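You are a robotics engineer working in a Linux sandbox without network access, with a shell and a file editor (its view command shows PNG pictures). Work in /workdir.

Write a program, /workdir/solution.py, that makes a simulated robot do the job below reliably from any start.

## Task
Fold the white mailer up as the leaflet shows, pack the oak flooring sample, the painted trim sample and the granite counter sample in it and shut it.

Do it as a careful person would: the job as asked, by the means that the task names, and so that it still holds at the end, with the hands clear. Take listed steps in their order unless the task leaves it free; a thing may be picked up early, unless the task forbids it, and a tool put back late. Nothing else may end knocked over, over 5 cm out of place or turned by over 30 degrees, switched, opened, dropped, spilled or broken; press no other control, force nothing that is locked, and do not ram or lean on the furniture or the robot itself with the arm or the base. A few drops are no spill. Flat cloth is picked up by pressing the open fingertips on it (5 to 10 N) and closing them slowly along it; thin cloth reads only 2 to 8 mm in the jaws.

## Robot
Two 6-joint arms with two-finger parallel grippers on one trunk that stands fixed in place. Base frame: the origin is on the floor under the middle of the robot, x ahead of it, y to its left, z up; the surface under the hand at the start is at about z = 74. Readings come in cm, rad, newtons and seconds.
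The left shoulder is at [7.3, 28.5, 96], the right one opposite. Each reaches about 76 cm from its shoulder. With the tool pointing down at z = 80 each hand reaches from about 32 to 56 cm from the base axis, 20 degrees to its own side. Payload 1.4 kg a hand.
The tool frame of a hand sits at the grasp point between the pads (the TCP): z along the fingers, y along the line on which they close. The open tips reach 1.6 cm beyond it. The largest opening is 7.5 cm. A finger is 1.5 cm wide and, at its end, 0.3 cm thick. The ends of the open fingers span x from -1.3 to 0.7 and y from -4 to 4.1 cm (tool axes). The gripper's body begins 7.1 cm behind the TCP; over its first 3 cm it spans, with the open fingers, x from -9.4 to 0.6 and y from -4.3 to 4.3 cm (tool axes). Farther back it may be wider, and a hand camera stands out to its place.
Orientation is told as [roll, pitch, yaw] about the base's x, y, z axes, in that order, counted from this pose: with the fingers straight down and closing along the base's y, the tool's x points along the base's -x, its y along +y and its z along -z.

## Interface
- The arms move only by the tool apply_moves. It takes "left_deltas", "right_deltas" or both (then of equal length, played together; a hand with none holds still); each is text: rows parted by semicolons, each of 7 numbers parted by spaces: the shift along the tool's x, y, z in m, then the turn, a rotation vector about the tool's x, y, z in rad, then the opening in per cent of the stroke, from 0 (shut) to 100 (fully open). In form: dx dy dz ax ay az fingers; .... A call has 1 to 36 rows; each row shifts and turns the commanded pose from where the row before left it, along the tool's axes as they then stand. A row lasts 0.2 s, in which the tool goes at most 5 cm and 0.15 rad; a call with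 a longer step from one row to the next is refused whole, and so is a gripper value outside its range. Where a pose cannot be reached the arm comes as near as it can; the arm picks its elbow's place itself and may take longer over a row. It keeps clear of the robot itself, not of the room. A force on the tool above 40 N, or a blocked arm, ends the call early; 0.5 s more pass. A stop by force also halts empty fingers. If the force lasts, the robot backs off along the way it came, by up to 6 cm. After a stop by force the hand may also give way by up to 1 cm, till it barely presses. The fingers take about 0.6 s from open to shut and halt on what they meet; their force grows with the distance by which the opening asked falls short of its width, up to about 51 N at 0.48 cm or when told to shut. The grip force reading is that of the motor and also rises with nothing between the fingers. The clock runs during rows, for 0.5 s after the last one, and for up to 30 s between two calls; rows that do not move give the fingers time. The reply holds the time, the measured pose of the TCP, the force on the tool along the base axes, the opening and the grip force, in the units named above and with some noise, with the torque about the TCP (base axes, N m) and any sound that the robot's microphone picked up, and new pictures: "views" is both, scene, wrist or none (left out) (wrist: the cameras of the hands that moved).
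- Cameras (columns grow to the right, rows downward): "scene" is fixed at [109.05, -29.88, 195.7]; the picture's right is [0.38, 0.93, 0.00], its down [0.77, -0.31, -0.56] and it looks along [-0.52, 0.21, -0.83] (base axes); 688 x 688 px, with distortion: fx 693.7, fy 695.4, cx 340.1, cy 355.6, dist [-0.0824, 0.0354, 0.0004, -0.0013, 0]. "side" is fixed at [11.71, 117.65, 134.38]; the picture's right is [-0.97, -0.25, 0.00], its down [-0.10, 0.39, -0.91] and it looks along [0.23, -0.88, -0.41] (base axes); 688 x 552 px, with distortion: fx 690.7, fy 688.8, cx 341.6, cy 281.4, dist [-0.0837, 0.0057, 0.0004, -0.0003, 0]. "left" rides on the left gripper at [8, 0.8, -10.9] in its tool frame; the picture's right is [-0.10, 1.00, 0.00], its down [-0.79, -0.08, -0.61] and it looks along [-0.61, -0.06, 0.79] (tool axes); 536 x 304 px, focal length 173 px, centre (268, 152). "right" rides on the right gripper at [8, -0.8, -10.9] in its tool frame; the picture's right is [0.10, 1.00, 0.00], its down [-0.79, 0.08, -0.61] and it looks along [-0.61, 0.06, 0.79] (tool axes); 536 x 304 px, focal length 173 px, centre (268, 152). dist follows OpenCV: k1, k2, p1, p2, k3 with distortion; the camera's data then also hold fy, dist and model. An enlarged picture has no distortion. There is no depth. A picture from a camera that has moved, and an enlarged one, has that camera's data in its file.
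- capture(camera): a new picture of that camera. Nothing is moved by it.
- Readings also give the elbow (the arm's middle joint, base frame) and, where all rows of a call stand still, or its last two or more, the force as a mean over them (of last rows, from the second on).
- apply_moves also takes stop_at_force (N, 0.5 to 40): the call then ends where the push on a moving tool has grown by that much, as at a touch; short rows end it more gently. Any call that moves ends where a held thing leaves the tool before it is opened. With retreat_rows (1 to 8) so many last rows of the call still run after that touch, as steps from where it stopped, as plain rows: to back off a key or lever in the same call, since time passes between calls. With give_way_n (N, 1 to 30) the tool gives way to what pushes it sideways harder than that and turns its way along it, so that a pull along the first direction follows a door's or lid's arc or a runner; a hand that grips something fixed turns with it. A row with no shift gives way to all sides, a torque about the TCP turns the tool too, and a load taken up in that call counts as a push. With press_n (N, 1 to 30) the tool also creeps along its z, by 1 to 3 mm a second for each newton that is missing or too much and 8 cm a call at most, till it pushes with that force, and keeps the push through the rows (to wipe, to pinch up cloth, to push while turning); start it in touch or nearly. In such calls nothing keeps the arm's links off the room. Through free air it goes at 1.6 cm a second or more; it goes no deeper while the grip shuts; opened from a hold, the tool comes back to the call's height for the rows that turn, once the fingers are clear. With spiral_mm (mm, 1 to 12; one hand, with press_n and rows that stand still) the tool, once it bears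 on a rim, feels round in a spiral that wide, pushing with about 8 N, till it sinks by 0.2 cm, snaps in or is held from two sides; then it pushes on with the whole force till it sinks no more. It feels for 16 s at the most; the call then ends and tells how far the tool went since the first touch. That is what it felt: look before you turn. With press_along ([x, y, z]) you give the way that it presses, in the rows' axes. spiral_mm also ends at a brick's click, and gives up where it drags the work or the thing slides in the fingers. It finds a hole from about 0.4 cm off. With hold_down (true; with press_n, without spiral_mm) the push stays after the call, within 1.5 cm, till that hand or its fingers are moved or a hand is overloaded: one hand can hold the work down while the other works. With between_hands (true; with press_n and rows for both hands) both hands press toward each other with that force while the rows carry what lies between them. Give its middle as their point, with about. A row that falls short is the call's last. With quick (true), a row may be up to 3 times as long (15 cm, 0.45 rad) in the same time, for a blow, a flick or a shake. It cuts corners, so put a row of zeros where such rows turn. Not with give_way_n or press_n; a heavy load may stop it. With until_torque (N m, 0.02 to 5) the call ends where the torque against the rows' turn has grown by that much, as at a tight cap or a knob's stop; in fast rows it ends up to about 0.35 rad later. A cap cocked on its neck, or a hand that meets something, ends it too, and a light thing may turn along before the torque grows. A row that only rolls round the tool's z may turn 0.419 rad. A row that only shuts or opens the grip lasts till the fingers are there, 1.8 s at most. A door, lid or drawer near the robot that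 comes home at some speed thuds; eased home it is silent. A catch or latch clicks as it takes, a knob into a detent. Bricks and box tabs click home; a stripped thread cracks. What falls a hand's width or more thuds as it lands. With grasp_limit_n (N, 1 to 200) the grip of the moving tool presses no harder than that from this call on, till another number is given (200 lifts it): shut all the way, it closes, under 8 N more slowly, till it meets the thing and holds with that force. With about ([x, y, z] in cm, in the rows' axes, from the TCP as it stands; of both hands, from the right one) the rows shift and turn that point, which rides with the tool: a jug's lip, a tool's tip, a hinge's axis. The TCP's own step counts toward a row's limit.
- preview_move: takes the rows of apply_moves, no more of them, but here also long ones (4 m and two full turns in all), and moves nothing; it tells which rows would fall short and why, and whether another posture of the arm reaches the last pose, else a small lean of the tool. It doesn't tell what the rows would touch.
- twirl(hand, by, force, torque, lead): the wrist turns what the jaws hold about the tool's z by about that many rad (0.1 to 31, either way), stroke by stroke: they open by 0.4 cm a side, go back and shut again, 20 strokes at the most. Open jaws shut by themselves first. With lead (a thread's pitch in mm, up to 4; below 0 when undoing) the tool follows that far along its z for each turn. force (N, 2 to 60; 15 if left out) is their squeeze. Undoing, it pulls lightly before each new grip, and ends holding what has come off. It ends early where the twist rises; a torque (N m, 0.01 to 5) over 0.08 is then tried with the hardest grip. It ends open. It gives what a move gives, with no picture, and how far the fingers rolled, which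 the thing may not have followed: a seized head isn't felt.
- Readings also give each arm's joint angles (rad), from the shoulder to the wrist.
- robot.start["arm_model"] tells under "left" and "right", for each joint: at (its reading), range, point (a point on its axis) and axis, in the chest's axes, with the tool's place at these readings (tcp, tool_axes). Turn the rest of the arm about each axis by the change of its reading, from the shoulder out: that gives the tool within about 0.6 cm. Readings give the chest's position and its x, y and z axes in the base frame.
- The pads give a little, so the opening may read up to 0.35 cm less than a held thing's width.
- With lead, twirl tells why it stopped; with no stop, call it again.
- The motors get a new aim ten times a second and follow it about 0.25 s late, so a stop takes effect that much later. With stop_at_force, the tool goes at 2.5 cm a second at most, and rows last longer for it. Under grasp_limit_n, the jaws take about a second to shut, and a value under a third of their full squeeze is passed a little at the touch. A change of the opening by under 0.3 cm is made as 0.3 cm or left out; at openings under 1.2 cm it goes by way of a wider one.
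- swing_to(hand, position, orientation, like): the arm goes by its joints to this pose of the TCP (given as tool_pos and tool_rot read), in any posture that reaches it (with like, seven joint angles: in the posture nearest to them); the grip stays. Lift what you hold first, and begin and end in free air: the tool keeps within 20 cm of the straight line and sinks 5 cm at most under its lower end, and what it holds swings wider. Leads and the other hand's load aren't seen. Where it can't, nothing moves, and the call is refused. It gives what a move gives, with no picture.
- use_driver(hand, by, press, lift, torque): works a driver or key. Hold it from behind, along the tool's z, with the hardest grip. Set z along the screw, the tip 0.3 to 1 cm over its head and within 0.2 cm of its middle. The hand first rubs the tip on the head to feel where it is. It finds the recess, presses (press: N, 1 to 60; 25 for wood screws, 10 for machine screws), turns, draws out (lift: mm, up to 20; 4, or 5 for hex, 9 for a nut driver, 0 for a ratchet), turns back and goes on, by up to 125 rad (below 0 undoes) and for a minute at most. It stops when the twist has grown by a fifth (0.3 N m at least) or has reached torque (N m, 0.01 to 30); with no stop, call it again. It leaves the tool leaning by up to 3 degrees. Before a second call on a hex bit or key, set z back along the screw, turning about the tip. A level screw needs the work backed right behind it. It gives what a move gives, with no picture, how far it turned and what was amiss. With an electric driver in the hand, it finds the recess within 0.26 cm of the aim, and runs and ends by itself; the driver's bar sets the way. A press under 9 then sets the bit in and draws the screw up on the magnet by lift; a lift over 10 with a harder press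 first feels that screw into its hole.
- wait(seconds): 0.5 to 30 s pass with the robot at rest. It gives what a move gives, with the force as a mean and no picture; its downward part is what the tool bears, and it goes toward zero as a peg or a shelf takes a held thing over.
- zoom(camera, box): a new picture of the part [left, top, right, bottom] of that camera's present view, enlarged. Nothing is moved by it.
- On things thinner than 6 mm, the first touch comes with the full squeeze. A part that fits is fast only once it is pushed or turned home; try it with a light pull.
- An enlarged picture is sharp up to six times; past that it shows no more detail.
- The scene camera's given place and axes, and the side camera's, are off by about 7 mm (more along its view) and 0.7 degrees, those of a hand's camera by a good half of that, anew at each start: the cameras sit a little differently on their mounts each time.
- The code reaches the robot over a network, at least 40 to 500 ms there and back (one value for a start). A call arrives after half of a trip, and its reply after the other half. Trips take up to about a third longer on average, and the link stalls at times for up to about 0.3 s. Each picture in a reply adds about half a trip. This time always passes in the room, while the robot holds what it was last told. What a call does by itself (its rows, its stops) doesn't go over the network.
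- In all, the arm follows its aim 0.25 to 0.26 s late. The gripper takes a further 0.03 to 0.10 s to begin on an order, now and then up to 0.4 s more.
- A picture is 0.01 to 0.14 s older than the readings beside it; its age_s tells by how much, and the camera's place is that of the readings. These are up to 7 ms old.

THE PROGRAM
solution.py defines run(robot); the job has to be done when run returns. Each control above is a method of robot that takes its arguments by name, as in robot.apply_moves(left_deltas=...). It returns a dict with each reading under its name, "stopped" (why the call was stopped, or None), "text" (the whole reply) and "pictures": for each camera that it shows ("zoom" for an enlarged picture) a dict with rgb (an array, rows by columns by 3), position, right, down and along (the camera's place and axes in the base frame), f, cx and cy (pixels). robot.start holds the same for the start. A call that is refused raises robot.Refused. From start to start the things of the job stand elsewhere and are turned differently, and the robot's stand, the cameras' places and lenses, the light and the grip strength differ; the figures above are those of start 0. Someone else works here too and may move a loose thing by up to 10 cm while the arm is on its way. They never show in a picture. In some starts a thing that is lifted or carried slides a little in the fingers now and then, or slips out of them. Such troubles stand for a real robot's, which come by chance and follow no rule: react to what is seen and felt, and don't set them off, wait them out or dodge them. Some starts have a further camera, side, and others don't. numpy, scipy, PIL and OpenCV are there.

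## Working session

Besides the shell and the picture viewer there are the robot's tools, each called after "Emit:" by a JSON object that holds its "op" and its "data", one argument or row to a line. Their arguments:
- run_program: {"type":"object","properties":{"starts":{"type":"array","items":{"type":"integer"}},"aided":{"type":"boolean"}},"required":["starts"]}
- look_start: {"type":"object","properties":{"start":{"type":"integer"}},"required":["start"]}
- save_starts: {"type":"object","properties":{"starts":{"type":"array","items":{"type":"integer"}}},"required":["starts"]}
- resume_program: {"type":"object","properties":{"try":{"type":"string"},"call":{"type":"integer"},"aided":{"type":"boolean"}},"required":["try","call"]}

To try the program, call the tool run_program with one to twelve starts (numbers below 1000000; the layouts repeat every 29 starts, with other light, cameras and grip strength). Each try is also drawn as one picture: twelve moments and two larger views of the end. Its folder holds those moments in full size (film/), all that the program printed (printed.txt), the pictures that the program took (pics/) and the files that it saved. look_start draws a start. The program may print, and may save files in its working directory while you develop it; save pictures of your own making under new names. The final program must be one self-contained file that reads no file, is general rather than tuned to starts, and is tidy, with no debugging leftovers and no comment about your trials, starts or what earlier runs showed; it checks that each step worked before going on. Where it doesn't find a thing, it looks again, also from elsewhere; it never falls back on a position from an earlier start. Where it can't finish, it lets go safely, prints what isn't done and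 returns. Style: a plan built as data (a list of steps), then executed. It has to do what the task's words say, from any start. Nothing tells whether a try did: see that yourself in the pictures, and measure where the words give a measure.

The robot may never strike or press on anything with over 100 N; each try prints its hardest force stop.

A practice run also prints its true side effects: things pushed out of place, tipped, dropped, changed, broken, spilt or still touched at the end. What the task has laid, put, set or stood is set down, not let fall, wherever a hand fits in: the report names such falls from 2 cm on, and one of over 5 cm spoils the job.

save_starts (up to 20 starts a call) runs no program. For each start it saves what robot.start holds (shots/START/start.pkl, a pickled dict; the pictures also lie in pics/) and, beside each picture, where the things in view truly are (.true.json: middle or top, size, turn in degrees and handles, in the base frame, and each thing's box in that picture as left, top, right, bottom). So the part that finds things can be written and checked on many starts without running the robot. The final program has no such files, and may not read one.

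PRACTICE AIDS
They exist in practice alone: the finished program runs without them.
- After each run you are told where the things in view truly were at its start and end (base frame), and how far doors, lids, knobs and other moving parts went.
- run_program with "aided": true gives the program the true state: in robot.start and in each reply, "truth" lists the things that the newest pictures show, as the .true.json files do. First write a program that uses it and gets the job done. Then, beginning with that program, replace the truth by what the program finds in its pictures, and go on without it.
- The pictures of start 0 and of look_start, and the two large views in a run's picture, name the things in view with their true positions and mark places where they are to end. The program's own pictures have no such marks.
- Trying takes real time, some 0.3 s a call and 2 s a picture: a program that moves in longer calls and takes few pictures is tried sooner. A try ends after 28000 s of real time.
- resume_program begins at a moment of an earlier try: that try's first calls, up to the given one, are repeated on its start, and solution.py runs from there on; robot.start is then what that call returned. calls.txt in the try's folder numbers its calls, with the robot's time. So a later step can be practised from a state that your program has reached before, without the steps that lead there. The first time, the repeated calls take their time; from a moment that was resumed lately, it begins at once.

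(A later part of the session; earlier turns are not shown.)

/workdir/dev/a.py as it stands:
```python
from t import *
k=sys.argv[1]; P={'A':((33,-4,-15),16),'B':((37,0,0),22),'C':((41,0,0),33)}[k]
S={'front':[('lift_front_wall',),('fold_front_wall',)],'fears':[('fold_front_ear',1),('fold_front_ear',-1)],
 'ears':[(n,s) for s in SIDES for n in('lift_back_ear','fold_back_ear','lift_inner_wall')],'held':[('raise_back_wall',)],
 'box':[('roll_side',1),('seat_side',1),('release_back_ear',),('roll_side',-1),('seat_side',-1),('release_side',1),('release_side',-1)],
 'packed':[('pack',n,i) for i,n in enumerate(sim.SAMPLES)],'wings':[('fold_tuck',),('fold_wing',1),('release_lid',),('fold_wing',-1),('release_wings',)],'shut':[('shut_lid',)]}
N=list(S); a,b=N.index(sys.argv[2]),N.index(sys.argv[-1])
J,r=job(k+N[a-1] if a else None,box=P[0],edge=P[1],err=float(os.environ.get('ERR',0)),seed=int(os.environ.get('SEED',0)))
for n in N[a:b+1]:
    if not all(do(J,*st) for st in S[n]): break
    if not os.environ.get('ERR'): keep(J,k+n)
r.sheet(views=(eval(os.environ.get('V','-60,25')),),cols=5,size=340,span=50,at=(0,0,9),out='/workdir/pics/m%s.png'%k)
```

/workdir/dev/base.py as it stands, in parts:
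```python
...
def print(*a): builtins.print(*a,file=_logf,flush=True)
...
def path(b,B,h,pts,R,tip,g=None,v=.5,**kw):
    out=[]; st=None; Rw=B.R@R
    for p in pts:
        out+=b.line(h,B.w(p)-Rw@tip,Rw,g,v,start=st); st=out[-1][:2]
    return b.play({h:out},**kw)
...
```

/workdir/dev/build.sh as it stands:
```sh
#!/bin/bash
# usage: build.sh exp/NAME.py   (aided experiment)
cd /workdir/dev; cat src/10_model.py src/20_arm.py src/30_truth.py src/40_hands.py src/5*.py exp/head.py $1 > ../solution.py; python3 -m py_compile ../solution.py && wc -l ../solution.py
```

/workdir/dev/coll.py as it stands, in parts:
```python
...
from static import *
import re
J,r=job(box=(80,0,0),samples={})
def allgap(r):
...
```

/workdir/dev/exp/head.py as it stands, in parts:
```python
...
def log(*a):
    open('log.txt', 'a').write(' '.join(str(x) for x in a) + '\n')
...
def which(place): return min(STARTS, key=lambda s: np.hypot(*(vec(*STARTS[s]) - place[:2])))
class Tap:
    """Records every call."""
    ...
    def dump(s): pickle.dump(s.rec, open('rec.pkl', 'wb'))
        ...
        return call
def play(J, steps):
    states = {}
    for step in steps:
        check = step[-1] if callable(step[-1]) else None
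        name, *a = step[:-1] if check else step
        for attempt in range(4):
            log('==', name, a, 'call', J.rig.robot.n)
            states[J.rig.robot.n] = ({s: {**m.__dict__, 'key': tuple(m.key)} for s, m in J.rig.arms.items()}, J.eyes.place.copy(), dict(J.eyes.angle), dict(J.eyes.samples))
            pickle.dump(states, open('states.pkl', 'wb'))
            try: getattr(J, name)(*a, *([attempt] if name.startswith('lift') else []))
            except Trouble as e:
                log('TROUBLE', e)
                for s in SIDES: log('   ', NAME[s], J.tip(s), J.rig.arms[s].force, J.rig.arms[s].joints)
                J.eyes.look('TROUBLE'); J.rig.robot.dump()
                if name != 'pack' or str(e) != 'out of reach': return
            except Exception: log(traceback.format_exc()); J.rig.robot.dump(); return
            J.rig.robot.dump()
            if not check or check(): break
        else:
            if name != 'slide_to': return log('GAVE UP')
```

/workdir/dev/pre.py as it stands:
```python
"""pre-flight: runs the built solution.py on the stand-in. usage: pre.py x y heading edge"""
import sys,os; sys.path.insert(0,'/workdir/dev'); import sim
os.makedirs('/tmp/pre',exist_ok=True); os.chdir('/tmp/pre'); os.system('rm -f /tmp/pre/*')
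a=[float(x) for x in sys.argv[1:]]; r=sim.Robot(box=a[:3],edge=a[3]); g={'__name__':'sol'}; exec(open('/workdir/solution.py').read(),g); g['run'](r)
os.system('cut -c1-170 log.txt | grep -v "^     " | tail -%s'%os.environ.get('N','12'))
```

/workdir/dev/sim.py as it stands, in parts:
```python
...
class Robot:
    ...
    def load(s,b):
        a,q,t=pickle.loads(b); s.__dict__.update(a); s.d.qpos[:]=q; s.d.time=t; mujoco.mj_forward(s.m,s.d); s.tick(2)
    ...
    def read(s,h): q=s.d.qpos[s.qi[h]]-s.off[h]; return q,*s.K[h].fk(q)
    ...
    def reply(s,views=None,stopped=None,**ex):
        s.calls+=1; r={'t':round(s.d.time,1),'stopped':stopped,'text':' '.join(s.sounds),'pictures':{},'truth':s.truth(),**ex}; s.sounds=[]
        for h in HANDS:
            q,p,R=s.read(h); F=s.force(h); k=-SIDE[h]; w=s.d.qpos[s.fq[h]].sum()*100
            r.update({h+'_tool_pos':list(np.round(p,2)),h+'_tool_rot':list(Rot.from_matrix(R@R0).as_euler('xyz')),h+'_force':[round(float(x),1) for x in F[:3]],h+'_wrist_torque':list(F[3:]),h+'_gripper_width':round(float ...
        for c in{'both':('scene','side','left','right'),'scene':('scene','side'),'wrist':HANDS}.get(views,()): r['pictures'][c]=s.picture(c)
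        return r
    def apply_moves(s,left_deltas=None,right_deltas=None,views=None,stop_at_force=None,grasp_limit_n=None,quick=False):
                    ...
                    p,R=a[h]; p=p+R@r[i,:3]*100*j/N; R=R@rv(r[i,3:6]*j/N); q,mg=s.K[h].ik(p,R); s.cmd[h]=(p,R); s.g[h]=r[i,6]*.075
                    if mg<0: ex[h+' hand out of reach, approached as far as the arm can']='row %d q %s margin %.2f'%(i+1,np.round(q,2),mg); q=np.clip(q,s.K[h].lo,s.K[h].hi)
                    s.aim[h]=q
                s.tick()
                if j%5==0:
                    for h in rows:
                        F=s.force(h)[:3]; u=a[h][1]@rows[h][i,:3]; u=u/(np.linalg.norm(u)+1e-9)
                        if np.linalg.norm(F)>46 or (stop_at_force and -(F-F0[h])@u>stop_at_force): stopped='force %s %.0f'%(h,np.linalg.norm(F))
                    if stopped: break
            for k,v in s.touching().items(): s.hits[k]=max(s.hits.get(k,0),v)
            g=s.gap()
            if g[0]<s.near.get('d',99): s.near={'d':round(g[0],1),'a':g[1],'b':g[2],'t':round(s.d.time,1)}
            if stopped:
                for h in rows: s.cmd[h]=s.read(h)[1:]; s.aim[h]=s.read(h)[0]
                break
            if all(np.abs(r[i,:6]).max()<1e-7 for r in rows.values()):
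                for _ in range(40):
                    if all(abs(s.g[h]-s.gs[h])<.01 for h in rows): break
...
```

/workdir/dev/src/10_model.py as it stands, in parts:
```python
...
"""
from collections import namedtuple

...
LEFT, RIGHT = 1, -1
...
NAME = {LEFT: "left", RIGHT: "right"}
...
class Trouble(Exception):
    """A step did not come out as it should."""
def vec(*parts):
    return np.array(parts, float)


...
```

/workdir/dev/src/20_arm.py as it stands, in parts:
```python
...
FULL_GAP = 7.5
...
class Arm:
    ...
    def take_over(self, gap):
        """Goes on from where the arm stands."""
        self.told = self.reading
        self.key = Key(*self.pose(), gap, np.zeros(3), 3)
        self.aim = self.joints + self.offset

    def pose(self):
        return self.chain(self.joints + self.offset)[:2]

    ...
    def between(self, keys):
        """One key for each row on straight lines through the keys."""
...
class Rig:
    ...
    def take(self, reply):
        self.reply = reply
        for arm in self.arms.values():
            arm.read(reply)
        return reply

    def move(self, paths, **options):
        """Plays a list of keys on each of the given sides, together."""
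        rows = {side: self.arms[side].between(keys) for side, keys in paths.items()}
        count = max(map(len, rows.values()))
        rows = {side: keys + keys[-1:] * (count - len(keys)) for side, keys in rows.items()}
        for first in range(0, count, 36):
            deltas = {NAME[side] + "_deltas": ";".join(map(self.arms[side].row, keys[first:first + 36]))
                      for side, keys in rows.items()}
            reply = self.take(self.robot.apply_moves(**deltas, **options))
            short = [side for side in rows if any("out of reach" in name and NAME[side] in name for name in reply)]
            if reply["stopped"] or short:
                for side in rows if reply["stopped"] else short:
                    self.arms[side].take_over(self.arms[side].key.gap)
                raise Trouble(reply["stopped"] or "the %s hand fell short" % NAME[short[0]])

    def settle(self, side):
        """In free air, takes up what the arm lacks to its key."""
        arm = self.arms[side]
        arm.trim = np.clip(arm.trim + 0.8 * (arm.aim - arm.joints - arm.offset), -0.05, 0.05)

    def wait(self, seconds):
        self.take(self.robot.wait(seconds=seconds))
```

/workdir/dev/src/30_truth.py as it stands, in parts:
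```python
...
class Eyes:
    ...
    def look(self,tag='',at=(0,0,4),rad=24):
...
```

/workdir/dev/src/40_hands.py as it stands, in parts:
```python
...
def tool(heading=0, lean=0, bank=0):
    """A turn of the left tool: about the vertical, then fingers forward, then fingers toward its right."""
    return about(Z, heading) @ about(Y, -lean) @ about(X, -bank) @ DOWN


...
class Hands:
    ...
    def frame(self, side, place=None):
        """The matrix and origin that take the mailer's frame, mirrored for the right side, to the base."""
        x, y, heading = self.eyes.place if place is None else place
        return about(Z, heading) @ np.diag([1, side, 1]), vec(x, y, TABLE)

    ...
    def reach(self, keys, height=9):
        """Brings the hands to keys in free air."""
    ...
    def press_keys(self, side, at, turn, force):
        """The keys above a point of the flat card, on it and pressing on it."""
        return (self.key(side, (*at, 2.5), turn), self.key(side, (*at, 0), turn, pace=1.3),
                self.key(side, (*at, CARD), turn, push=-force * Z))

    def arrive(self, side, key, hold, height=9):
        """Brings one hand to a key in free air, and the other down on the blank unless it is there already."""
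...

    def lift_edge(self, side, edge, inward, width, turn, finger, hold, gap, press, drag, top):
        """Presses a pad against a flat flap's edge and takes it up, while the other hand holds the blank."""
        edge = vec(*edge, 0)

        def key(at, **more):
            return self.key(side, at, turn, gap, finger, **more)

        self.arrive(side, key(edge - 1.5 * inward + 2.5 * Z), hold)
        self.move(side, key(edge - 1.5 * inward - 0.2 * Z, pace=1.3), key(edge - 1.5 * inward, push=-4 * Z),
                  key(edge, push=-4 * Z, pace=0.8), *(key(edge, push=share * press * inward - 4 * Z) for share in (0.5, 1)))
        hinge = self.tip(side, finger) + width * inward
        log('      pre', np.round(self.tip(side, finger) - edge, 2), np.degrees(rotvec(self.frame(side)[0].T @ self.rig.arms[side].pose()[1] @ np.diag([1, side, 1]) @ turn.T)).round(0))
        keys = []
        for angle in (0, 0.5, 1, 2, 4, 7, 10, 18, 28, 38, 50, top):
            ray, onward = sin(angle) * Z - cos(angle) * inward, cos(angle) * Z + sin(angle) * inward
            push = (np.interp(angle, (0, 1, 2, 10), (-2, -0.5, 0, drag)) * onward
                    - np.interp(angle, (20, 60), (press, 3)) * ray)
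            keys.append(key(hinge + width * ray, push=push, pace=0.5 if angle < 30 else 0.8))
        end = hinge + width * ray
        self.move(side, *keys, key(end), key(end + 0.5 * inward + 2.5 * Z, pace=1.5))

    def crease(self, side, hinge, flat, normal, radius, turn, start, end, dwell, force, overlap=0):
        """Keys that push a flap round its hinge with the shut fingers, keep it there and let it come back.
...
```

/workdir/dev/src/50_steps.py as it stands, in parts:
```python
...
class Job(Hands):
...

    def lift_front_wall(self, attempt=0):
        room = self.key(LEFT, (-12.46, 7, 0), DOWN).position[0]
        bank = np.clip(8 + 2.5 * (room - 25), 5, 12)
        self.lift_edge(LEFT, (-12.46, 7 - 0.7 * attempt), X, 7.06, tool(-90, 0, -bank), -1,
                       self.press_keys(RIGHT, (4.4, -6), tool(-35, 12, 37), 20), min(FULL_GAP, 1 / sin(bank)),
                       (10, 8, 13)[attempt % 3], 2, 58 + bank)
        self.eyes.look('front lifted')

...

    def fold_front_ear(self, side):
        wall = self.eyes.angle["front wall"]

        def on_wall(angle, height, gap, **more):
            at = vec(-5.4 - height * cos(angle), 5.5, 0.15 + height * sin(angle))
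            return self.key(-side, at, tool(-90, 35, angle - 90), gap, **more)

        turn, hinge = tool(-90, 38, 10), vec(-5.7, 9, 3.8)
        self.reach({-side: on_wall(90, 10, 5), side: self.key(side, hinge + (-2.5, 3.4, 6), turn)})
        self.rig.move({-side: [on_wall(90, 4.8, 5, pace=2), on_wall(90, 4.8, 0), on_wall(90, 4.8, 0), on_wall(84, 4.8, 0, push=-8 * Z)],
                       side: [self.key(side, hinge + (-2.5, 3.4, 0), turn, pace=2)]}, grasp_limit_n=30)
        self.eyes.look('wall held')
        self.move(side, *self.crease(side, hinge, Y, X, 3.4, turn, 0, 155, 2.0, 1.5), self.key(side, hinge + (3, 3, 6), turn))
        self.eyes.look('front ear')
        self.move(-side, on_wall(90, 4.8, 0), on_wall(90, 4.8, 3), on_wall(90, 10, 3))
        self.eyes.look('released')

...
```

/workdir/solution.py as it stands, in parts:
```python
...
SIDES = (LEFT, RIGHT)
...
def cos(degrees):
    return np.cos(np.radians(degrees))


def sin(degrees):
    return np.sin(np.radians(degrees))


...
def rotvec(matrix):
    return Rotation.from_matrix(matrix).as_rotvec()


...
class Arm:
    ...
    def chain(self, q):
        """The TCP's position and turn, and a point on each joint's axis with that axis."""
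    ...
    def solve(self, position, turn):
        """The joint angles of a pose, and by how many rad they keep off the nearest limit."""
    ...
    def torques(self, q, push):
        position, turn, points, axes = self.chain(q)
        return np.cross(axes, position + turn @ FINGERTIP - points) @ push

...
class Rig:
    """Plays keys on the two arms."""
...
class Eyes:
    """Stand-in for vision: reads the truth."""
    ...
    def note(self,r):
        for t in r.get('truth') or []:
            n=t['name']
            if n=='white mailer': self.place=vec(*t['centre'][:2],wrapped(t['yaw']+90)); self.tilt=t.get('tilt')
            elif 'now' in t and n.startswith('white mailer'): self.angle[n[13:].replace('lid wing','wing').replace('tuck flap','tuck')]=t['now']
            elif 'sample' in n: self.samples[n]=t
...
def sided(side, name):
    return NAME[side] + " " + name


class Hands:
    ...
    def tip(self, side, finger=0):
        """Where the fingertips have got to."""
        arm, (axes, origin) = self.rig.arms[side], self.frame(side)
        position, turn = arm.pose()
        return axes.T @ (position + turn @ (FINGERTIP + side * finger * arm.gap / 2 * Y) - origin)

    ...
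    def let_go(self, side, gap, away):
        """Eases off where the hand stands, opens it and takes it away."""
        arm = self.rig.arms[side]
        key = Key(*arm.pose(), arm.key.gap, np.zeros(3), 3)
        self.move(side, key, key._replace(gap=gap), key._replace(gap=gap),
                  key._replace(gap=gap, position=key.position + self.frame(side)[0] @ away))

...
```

View /workdir/pics/m.png

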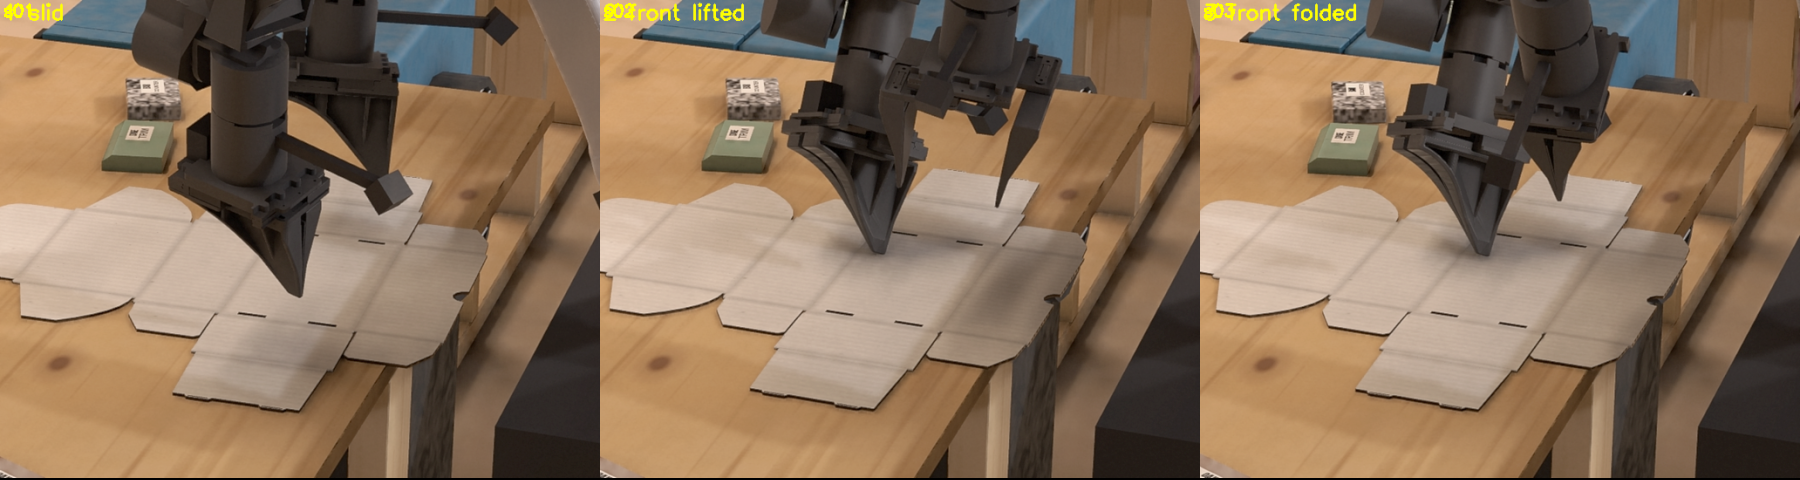

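```bash
cd /workdir/dev
python3 - <<'E'
import re
p='src/20_arm.py'; s=open(p).read()
a=s.index('    def move(self, paths'); b=s.index('    def settle(')
s=s[:a]+'''    def move(self, paths, **options):
        """Plays a list of keys on each of the given sides, together."""
        rows = {side: self.arms[side].between(keys) for side, keys in paths.items()}
        count = max(map(len, rows.values()))
        rows = {side: keys + keys[-1:] * (count - len(keys)) for side, keys in rows.items()}
        for first in range(0, count, 36):
            deltas, trail = {}, {}
            for side, keys in rows.items():
                arm = self.arms[side]
                trail[side], texts = [(arm.told, arm.key, arm.aim)], []
                for key in keys[first:first + 36]:
                    texts.append(arm.row(key))
                    trail[side].append((arm.told, arm.key, arm.aim))
                deltas[NAME[side] + "_deltas"] = ";".join(texts)
            reply = self.take(self.robot.apply_moves(**deltas, **options))
            if reply["stopped"]:
                for side in rows:
                    self.arms[side].take_over(self.arms[side].key.gap)
                raise Trouble(reply["stopped"])
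            short = re.findall(r"(left|right) hand out of reach.*?row (\\d+).*?short by ([\\d.]+) cm", reply["text"])
            if short:
                row = min(int(number) for _, number, _ in short)
                for side in rows:
                    lack = sum(float(cm) for name, _, cm in short if name == NAME[side])
                    self.arms[side].fall_back(trail[side][row - 1], trail[side][row], lack)
                raise Trouble("the %s hand fell short" % short[0][0])

'''+s[b:]
s=s.replace('''    def pose(self):''','''    def fall_back(self, before, after, lack):
        """Goes on from a row that ended so many cm short."""
        (position, turn), self.key, self.aim = after
        step = position - before[0][0]
        self.told = (position - step * min(1, lack / (np.linalg.norm(step) + 1e-9)), turn)

    def pose(self):''')
open(p,'w').write(s)
p='src/10_model.py'; s=open(p).read(); s=s.replace('from collections import namedtuple','import re\nfrom collections import namedtuple'); open(p,'w').write(s)
p='src/40_hands.py'; s=open(p).read()
s=s.replace('gap, press, drag, top):','gap, press, drag, top, down=4):')
s=s.replace('*(key(edge, push=share * press * inward - 4 * Z) for share in (0.5, 1)))','*(key(edge, push=share * press * inward - down * Z) for share in (0, 0.5, 1)))')
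s=s.replace("@ turn.T)).round(0))","@ turn.T)).round(0), 'F', (self.frame(side)[0].T @ self.rig.arms[side].force).round(0))")
s=s.replace("for angle in (0, 0.5, 1, 2, 4, 7, 10, 18, 28, 38, 50, top):","for angle in [a for a in (0, 0.25, 0.5, 1, 2, 4, 7, 10, 18, 28, 38, 50) if a < top] + [top]:")
s=s.replace("np.interp(angle, (0, 1, 2, 10), (-2, -0.5, 0, drag))","np.interp(angle, (0, 0.5, 1, 2, 10), (-0.6 * down, -1.5, -0.5, 0, drag))")
open(p,'w').write(s)
p='src/50_steps.py'; s=open(p).read()
a=s.index('    def lift_front_wall'); b=s.index('    def fold_front_ear')
s=s[:a]+'''    def front_hold(self):
        return self.press_keys(RIGHT, (3.7, 2), tool(-45, 25, 18), 22)

    def lift_front_wall(self, attempt=0):
        press, down, bank = ((10, 8, 11), (13, 10, 11), (8, 8, 14), (16, 12, 12))[attempt % 4]
        self.lift_edge(LEFT, (-12.46, 3.5), X, 7.06, tool(-90, 0, -bank), -1, self.front_hold(), FULL_GAP, press, 2, 48, down)
        self.eyes.look('front lifted')

    def fold_front_wall(self):
        turn, hinge = tool(-90, 30, 0), vec(-5.4, 6.5, 0.15)
        keys = self.crease(LEFT, hinge, -X, Z, 5, turn, 25, 163, 3.0, 3, 2)
        self.arrive(LEFT, self.key(LEFT, hinge + (-8, 0, 6), turn), self.front_hold(), 6)
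        self.move(LEFT, self.key(LEFT, hinge + (-8, 0, 0.7), turn, pace=2), *keys[:-2])
        self.eyes.look('front over')
        self.move(LEFT, *keys[-2:], self.key(LEFT, hinge + (0, 0, 10), turn))
        self.eyes.look('front folded')

'''+s[b:]
open(p,'w').write(s)
p='sim.py'; s=open(p).read()
s=s.replace("'text':' '.join(s.sounds),","'text':' '.join(s.sounds)+''.join('\\n%s: %s short by 0.3 cm'%x for x in ex.items()),")
s=s.replace("            if stopped:\n                for h in rows: s.cmd","            if ex: break\n            if stopped:\n                for h in rows: s.cmd")
open(p,'w').write(s)
E
grep -n "def crease" -A16 src/40_hands.py | head -3; python3 a.py B front fears 2>&1 | cut -c1-230
```

```text
104:    def crease(self, side, hinge, flat, normal, radius, turn, start, end, dwell, force, overlap=0):
105-        """Keys that push a flap round its hinge with the shut fingers, keep it there and let it come back.
106-
      pre [0.04 0.15 0.05] [0. 1. 0.] F [-11.   3.  10.]
-1 front lifted t14 [37.8  0.1 -3.5] tilt 0 fw=18
== lift_front_wall () 14s {'d': 2.8, 'a': 'lpbase', 'b': 'rrail', 't': 12.5} rblade>floor 26 lblade>table 31 lpad>front 10
-1 front over   t24 [37.8  0.2 -3.6] tilt 0 fw=153 lfe=-2 rfe=-2
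-1 front folded t26 [37.8  0.2 -3.6] tilt 0 fw=86 lfe=-0 rfe=-0
== fold_front_wall () 12s {'d': 1.4, 'a': 'lrail', 'b': 'rrail', 't': 22.0} rblade>floor 26 lblade>front 10
-1 wall held    t33 [38.2 -0.1 -6.8] tilt 0 fw=84
-1 front ear    t39 [38.4 -0.4 -7.7] tilt 0 lfe=86
-1 released     t41 [38.4 -0.4 -7.7] tilt 0 fw=86
== fold_front_ear (1,) 15s {'d': 4.3, 'a': 'lnbase', 'b': 'rnbase', 't': 36.7} rblade>floor 23 rpad>front 33 lblade>fearL 4
-1 wall held    t46 [38.9 -0.2 -4.7] tilt 0 fw=84
-1 front ear    t52 [39.2  0.  -3.6] tilt 0 rfe=85
-1 released     t55 [39.1  0.  -3.6] tilt 0 fw=86
== fold_front_ear (-1,) 13s {'d': 4.4, 'a': 'lpbase', 'b': 'rpbase', 't': 50.6} lpad>front 32 rblade>fearR 4
```

```bash
cd /workdir/dev && python3 - <<'E'
p='src/50_steps.py'; s=open(p).read()
s=s.replace("turn), self.front_hold(), 6)","turn), self.press_keys(RIGHT, (3.7, 3.7), tool(-45, 25, 18), 20), 6)")
open(p,'w').write(s)
p='exp/head.py'; s=open(p).read()
s=s.replace("""                if name != 'pack' or str(e) != 'out of reach': return
""","""                if str(e) != 'out of reach':
                    troubles += 1
                    if troubles > 3 or name in HOLDING: return
                    try:
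                        for s in SIDES: J.let_go(s, 3, 8 * Z + 3 * Y)
                    except Trouble as e: return log('TROUBLE again', e)
                    if not check and attempt < 1: continue
""").replace("    states = {}\n","    states = {}; troubles = 0\n").replace("def play(","HOLDING = ('raise_back_wall', 'roll_side', 'seat_side', 'release_back_ear', 'fold_wing', 'release_lid', 'pack')\ndef play(")
open(p,'w').write(s)
E
cat > exp/e16.py <<'E'
import time
def probe(J):
    rng = np.random.default_rng(1); A = J.rig.arms; R = J.rig.robot.r; data = []; t0 = time.time()
    def ask(pairs):
        text = {}
        for s in SIDES:
            told, rows = A[s].told, []
            for pair in pairs:
                p, T, g = pair[s]; rows.append(' '.join('%.5f' % v for v in (*told[1].T @ (p - told[0]) / 100, *rotvec(told[1].T @ T), g / .075))); told = (p, T)
            text[NAME[s] + '_deltas'] = ';'.join(rows)
        try: t = R.preview_move(**text)['text']
        except Exception as e: t = repr(e)
        data.append((pairs, t)); pickle.dump(data, open('prev.pkl', 'wb'))
    def told(s, k):
        q = A[s].solve(k.position, k.turn)[0]; return (*A[s].chain(q + A[s].torques(q, k.push) / A[s].STIFFNESS)[:2], k.gap)
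    place = (39.3, 1.9, -4); right = told(RIGHT, J.key(RIGHT, (4.4, -6, .3), tool(-35, 12, 37), push=-20 * Z, place=place))
    for y in (6.5, 9.5):
        for z in (9.6, 5):
            left = lambda x, y: told(LEFT, J.key(LEFT, (x, y, z), tool(-90, 0, -12), 4.8, -1, place=place))
            ask([{LEFT: left(-5, 25), RIGHT: (right[0] + vec(0, -12, 5), *right[1:])}, {LEFT: left(-5, 20), RIGHT: right}] + [{LEFT: left(x, y), RIGHT: right} for x in np.arange(-5, -16, -.5)])
    while len(data) < 150 and time.time() - t0 < 2400:
        pairs = []
        while len(pairs) < 36:
            at = vec(rng.uniform(-10, 8), rng.uniform(-6, 6), 0); pose = {}
            for s in SIDES:
                turn = tool(rng.choice([rng.uniform(-100, -70), rng.uniform(-50, 10)]), rng.uniform(0, 50), rng.uniform(-15, 35))
                pose[s] = told(s, J.key(s, (at[0] + rng.uniform(-6, 6), s * at[1] + 1, rng.uniform(-3, 9)), turn, rng.choice([0, 4, 7.5]), place=(38, 0, 0)))
            new = [{LEFT: (pose[LEFT][0] + d * Y, *pose[LEFT][1:]), RIGHT: pose[RIGHT]} for d in (26, *np.arange(19, 2, -1.6))]
            if all(A[s].solve(*p[s][:2])[1] > .06 and A[s].chain(A[s].solve(*p[s][:2])[0])[2][3:, 0].min() > 22 for p in new for s in SIDES): pairs += new
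        ask(pairs)
    log('probe', len(data), time.time() - t0)
def trial(J, press, down, bank):
    turn, edge = tool(-90, 0, -bank), vec(-12.46, 3.5, 0)
    def key(at, **more): return J.key(LEFT, at, turn, 7.5, -1, **more)
    def state(): J.eyes.note(J.rig.reply); return 'a %.1f tip %s F %s' % (J.eyes.angle['front wall'], np.round(J.tip(LEFT, -1) - edge, 2), (J.frame(LEFT)[0].T @ J.rig.arms[LEFT].force).round(0))
    J.arrive(LEFT, key(edge - 1.5 * X + 2.5 * Z), J.front_hold(), 2.5 if J.rig.arms[RIGHT].key.push.any() else 9)
    J.move(LEFT, key(edge - 1.5 * X - .2 * Z, pace=1.3), key(edge - 1.5 * X, push=-4 * Z), key(edge, push=-4 * Z, pace=.8), *(key(edge, push=s * press * X - down * Z) for s in (0, .5, 1)))
    pre = state(); hinge = J.tip(LEFT, -1) + 7.06 * X
    def at(a):
        ray, onward = sin(a) * Z - cos(a) * X, cos(a) * Z + sin(a) * X
        return key(hinge + 7.06 * ray, push=np.interp(a, (0, .5, 1, 2, 10), (-.6 * down, -1.5, -.5, 0, 2)) * onward - press * ray, pace=.5)
    J.move(LEFT, *map(at, (0, .25, .5, 1, 2, 4, 5.5)))
    log('   TRIAL', press, down, bank, pre, '|', state())
    J.move(LEFT, key(edge + .3 * Z), key(edge - 1.5 * X + 2.5 * Z))
def run(robot):
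    rig = Rig(Tap(robot)); J = Job(rig, Eyes(rig)); s = which(J.eyes.place); log('start', s, J.eyes.place); A = J.eyes.angle
    if s == 17: return probe(J)
    goal = vec(*{24: (37, 2, -1), 25: (37, 2, -5), 7: (37, -4, -5), 9: (40, -2, 3), 4: (36, -6, -20)}[s])
    J.trial = lambda *a: trial(J, *a)
    plan = [('slide_to', goal, lambda: np.linalg.norm((J.eyes.place - goal) * [1, .6, .25]) < 1.1)]
    if s in (7, 4): plan += [('trial', *v) for v in ((10, 8, 11), (7, 7, 11), (13, 10, 11))]
    plan += [('lift_front_wall', lambda: A['front wall'] > 12), ('fold_front_wall',), ('fold_front_ear', 1), ('fold_front_ear', -1)]
    for d in SIDES:
        plan += [('lift_back_ear', d, lambda d=d: A[sided(d, 'back ear')] > 14), ('fold_back_ear', d), ('lift_inner_wall', d, lambda d=d: A[sided(d, 'inner wall')] > 12)]
    plan += [('raise_back_wall',), ('roll_side', 1), ('seat_side', 1), ('release_back_ear',), ('roll_side', -1), ('seat_side', -1), ('release_side', 1), ('release_side', -1)]
    plan += [('pack', n, i) for i, n in enumerate(('oak flooring sample', 'painted trim sample', 'granite counter sample'))]
    plan += [('fold_tuck',), ('fold_wing', 1), ('release_lid',), ('fold_wing', -1), ('release_wings',), ('shut_lid',)]
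    play(J, plan)
E
./build.sh exp/e16.py; (N=70 python3 pre.py 36.2 -7.3 -5 21 > /tmp/a.txt 2>&1; grep -c . /tmp/a.txt; grep -E "Traceback|IK|TROUB|TRIAL|Error" /tmp/pre/log.txt | head; tail -8 /tmp/a.txt); python3 - <<'E'
import sys,os; sys.path.insert(0,'/workdir/dev'); import sim
os.chdir('/tmp/pre'); r=sim.Robot(box=(42.9,-3.2,2),edge=26); r.preview_move=lambda **k:{'text':'every row'}; g={'__name__':'sol'}; exec(open('/workdir/solution.py').read(),g); g['run'](r); os.system('tail -1 log.txt')
import pickle,numpy as np
D=pickle.load(open('prev.pkl','rb'))
print(max(sum(np.linalg.norm(a[s][0]-b[s][0]) for a,b in zip(p,p[1:])) for p,t in D for s in(1,-1)))
E
```

```text
781 ../solution.py
30
   TRIAL 10 8 11 a -0.1 tip [-0.    0.09  0.05] F [-12.   4.  10.] | a 4.7 tip [-0.01  0.08  0.7 ] F [-8.  0. -3.]
   TRIAL 7 7 11 a -0.1 tip [ 0.   -0.03  0.06] F [-9.  3.  8.] | a 3.9 tip [ 0.01 -0.03  0.56] F [-8.  1. -3.]
   TRIAL 13 10 11 a -0.2 tip [0.   0.   0.06] F [-14.   3.  11.] | a 5.0 tip [-0.02  0.03  0.79] F [-11.   2.  -3.]
      IK left [-0.42  1.39  0.24  1.49  0.19 -0.12] -0.11
      IK left [-0.42  1.42  0.24  1.46  0.19 -0.12] -0.22
      IK left [-0.42  1.46  0.24  1.42  0.19 -0.12] -0.34
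      IK left [-0.42  1.47  0.24  1.41  0.19 -0.12] -0.33
      IK left [-0.42  1.49  0.24  1.39  0.19 -0.12] -0.33
      IK left [-0.42  1.5   0.24  1.38  0.19 -0.12] -0.32
      IK left [-0.42  1.5   0.24  1.38  0.19 -0.12] -0.32
== lift_back_ear [1] call 53
   call 56 left hand out of reach, approached as far as the arm can: row 5 q [-0.44  1.54  0.24  1.36  0.17 -0.13] margin -0.00 short by 0.3 cm
TROUBLE the left hand fell short
    left [ 5.57 12.78  0.86] [3.5 0.4 6.9] [-0.43  1.48  0.26  1.37  0.17 -0.13]
    right [3.95 6.06 0.42] [ 2.3 -0.2 21.7] [ 0.33  0.76  1.72  0.47 -0.19  0.48]
10 TROUBLE      t99 [ 40.9  -4.4 -17.6] tilt 0  
   call 58 left hand out of reach, approached as far as the arm can: row 1 q [-0.44  1.51  0.24  1.36  0.16 -0.14] margin -0.00 short by 0.3 cm
TROUBLE again the left hand fell short
probe 150 3.57004976272583
131.34896937792138
```

```bash
cd /workdir/dev && N=70 python3 pre.py 36.2 -7.3 -5 21 | cut -c1-120 | head -24
```

```text
start 7 [36.2 -7.3 -5. ]
== slide_to [array([37., -4., -5.])] call 0
0 slid         t7 [37.  -4.2 -5.3] tilt 0  
== trial [10, 8, 11] call 6
   TRIAL 10 8 11 a -0.1 tip [-0.    0.09  0.05] F [-12.   4.  10.] | a 4.7 tip [-0.01  0.08  0.7 ] F [-8.  0. -3.]
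== trial [7, 7, 11] call 11
   TRIAL 7 7 11 a -0.1 tip [ 0.   -0.03  0.06] F [-9.  3.  8.] | a 3.9 tip [ 0.01 -0.03  0.56] F [-8.  1. -3.]
== trial [13, 10, 11] call 15
   TRIAL 13 10 11 a -0.2 tip [0.   0.   0.06] F [-14.   3.  11.] | a 5.0 tip [-0.02  0.03  0.79] F [-11.   2.  -3.]
== lift_front_wall [] call 19
1 front lifted t47 [ 39.7  -4.  -17.1] tilt 0 fw=18 
== fold_front_wall [] call 26
2 front over   t60 [ 39.7  -4.  -17.4] tilt 0 fw=153 
3 front folded t62 [ 39.7  -4.  -17.4] tilt 0 fw=86 
== fold_front_ear [1] call 35
4 wall held    t69 [ 40.1  -4.4 -20.6] tilt 0 fw=84 
5 front ear    t75 [ 40.2  -4.7 -21.4] tilt 0 lfe=85 
6 released     t78 [ 40.2  -4.7 -21.4] tilt 0 fw=86 
== fold_front_ear [-1] call 44
7 wall held    t82 [ 40.6  -4.6 -18.5] tilt 0 fw=85 
8 front ear    t89 [ 40.9  -4.4 -17.6] tilt 0 rfe=83 
9 released     t91 [ 40.9  -4.4 -17.6] tilt 0 fw=86 
== lift_back_ear [1] call 53
   call 56 left hand out of reach, approached as far as the arm can: row 5 q [-0.44  1.54  0.24  1.36  0.17 -0.13] margi
```

```bash
cd /workdir/dev && python3 - <<'E'
p='src/50_steps.py'; s=open(p).read()
s=s.replace("""        return self.press_keys(RIGHT, (3.7, 2), tool(-45, 25, 18), 22)
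""","""        *keys, last = self.press_keys(RIGHT, (3.7, 1.5), tool(-45, 25, 18), 24)
        return (*keys, last, last._replace(push=last.push - 4 * self.frame(RIGHT)[0] @ X))
""")
open(p,'w').write(s)
p='exp/head.py'; s=open(p).read()
s=s.replace("        for attempt in range(4):\n","        if name == 'slide_to' and check(): continue\n        for attempt in range(4):\n")
open(p,'w').write(s)
p='exp/e16.py'; s=open(p).read()
s=s.replace("    for d in SIDES:\n        plan +=","    plan += [('slide_to', goal, lambda: np.linalg.norm((J.eyes.place - goal) * [1, .6, .25]) < 2)]\n    for d in SIDES:\n        plan +=")
s=s.replace("((10, 8, 11), (7, 7, 11), (13, 10, 11))","((10, 8, 11), (7, 7, 11))")
open(p,'w').write(s)
E
./build.sh exp/e16.py; N=100 python3 pre.py 36.2 -7.3 -5 21 | cut -c1-120 | grep -v "^==" | head -70;  grep -E "Traceback|IK|TROUB|Error" /tmp/pre/log.txt | head
```

```text
784 ../solution.py
start 7 [36.2 -7.3 -5. ]
0 slid         t7 [37.  -4.2 -5.3] tilt 0  
   TRIAL 10 8 11 a -0.2 tip [0.   0.09 0.05] F [-12.   4.  10.] | a 4.5 tip [0.02 0.08 0.64] F [-10.  -0.  -3.]
   TRIAL 7 7 11 a -0.2 tip [-0.    0.13  0.05] F [-9.  4.  8.] | a 5.2 tip [0.02 0.12 0.71] F [-7. -1. -3.]
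1 front lifted t36 [37.2 -4.1 -6.6] tilt 0 fw=20 
2 front over   t49 [37.3 -4.1 -6.8] tilt 0 fw=153 
3 front folded t51 [37.3 -4.1 -6.8] tilt 0 fw=86 
4 wall held    t58 [37.6 -4.3 -9.9] tilt 0  
5 front ear    t64 [ 37.8  -4.6 -10.9] tilt 0 fw=84 lfe=86 
6 released     t66 [ 37.8  -4.6 -10.8] tilt 0 fw=86 
7 wall held    t71 [38.2 -4.5 -8.2] tilt 0 fw=84 
8 front ear    t78 [38.2 -4.5 -8.1] tilt 0 rfe=83 
9 released     t80 [38.2 -4.5 -8.1] tilt 0 fw=86 
10 ear lifted   t94 [38.2 -4.6 -8.3] tilt 0 lbe=29 
11 ear folded   t102 [38.2 -4.6 -8.3] tilt 0 lbe=84 
12 inner lifted t113 [38.2 -4.6 -8.3] tilt 0 lwt=9 liw=21 
13 ear lifted   t127 [38.2 -4.6 -8.1] tilt 0 rbe=27 
14 ear folded   t135 [38.2 -4.6 -8.1] tilt 0 rbe=87 
15 inner lifted t146 [38.2 -4.5 -8.2] tilt 0 rwt=9 riw=21 
16 over ear     t153 [38.2 -4.5 -8.2] tilt 0  
17 back half    t158 [38.2 -4.5 -8.1] tilt 0 bw=41 lbe=90 
18 over ear     t161 [38.2 -4.5 -8.4] tilt 0  
19 both         t164 [38.2 -4.5 -8.4] tilt 0 rbe=90 
20 left off     t166 [38.2 -4.5 -8.4] tilt 0 lbe=84 
21 back held    t169 [ 38.8  -4.3 -11.5] tilt 0 bw=88 lid=-7 tuck=-3 rbe=87 
22 outer up     t180 [ 38.8  -4.3 -11.8] tilt 0 tuck=-0 lfe=88 lbe=88 low=83 lwt=15 liw=33 
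23 inner down   t184 [ 38.9  -4.3 -12.5] tilt 0 low=87 lwt=75 liw=67 
   call 114 a click
24 pinched      t186 [ 38.9  -4.2 -12.6] tilt 0 lfe=90 low=90 lwt=90 liw=90 
25 pushed       t188 [ 39.   -4.3 -12.9] tilt 0 lbe=90 
26 ear let go   t192 [ 38.9  -4.3 -13.1] tilt 0 bw=85 
27 outer up     t203 [ 38.9  -4.2 -13.3] tilt 0 rfe=89 rbe=88 row=85 rwt=15 riw=31 
28 inner down   t206 [ 38.9  -4.2 -13.2] tilt 0 row=88 rwt=85 riw=57 
   call 130 a click
29 pinched      t208 [ 38.9  -4.2 -13.3] tilt 0 rbe=90 row=90 rwt=90 riw=90 
30 pushed       t210 [ 39.   -4.1 -12.8] tilt 0 rfe=90 
31 side let go  t214 [ 38.9  -4.1 -12.5] tilt 0  
32 side let go  t217 [ 38.9  -4.1 -12.5] tilt 0  
33 gripped      t224 [ 38.9  -4.1 -12.5] tilt 0  
34 over box     t231 [ 38.9  -4.1 -12.5] tilt 0  
35 set down     t234 [ 38.9  -4.1 -12.4] tilt 0  
36 packed       t239 [ 38.9  -4.1 -12.4] tilt 0  
37 gripped      t247 [ 38.9  -4.1 -12.4] tilt 0  
38 over box     t255 [ 38.9  -4.1 -12.4] tilt 0  
39 set down     t258 [ 38.9  -4.1 -12.4] tilt 0  
40 packed       t262 [ 38.9  -4.1 -12.4] tilt 0  
41 gripped      t269 [ 38.9  -4.1 -12.4] tilt 0  
42 over box     t274 [ 38.9  -4.1 -12.4] tilt 0  
43 set down     t277 [ 38.9  -4.1 -12.4] tilt 0  
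44 packed       t282 [ 38.9  -4.1 -12.4] tilt 0  
45 lid held     t289 [ 39.   -4.  -13.4] tilt 0 lid=5 
46 tuck over    t296 [ 38.9  -3.9 -13.3] tilt 0 tuck=136 
47 tuck folded  t300 [ 38.9  -3.9 -13.4] tilt 0 tuck=73 
48 wing swept   t304 [ 38.8  -3.9 -13.6] tilt 0 lw=124 
49 wing pinched t306 [ 38.7  -4.  -12.5] tilt 0 lw=172 
50 lid let go   t309 [ 38.2  -4.6 -11.9] tilt 0  
51 wing swept   t313 [ 37.8  -4.7 -12. ] tilt 0 rw=131 
52 wing pinched t315 [ 37.8  -4.3 -13.9] tilt 0 rw=172 
53 wings let go t319 [ 37.9  -4.3 -14.4] tilt 0 lid=1 lw=103 rw=96 
54 by lid       t322 [ 37.9  -4.3 -14.4] tilt 0  
55 lid 47       t327 [ 37.7  -4.3 -13.5] tilt 0 lid=45 tuck=113 
56 lid 63       t329 [ 38.1  -4.4 -15.7] tilt 0 lid=69 tuck=101 
57 lid down     t333 [ 38.1  -4.4 -15.7] tilt 0 fw=85 bw=89 lid=93 tuck=86 
58 lid let go   t336 [ 38.1  -4.3 -15.6] tilt 0 bw=85 lid=51 tuck=73 
59 end          t339 [ 38.1  -4.3 -15.6] tilt 0  
      IK left [-0.54  1.35  0.24  1.47 -0.03 -0.4 ] -0.00
```

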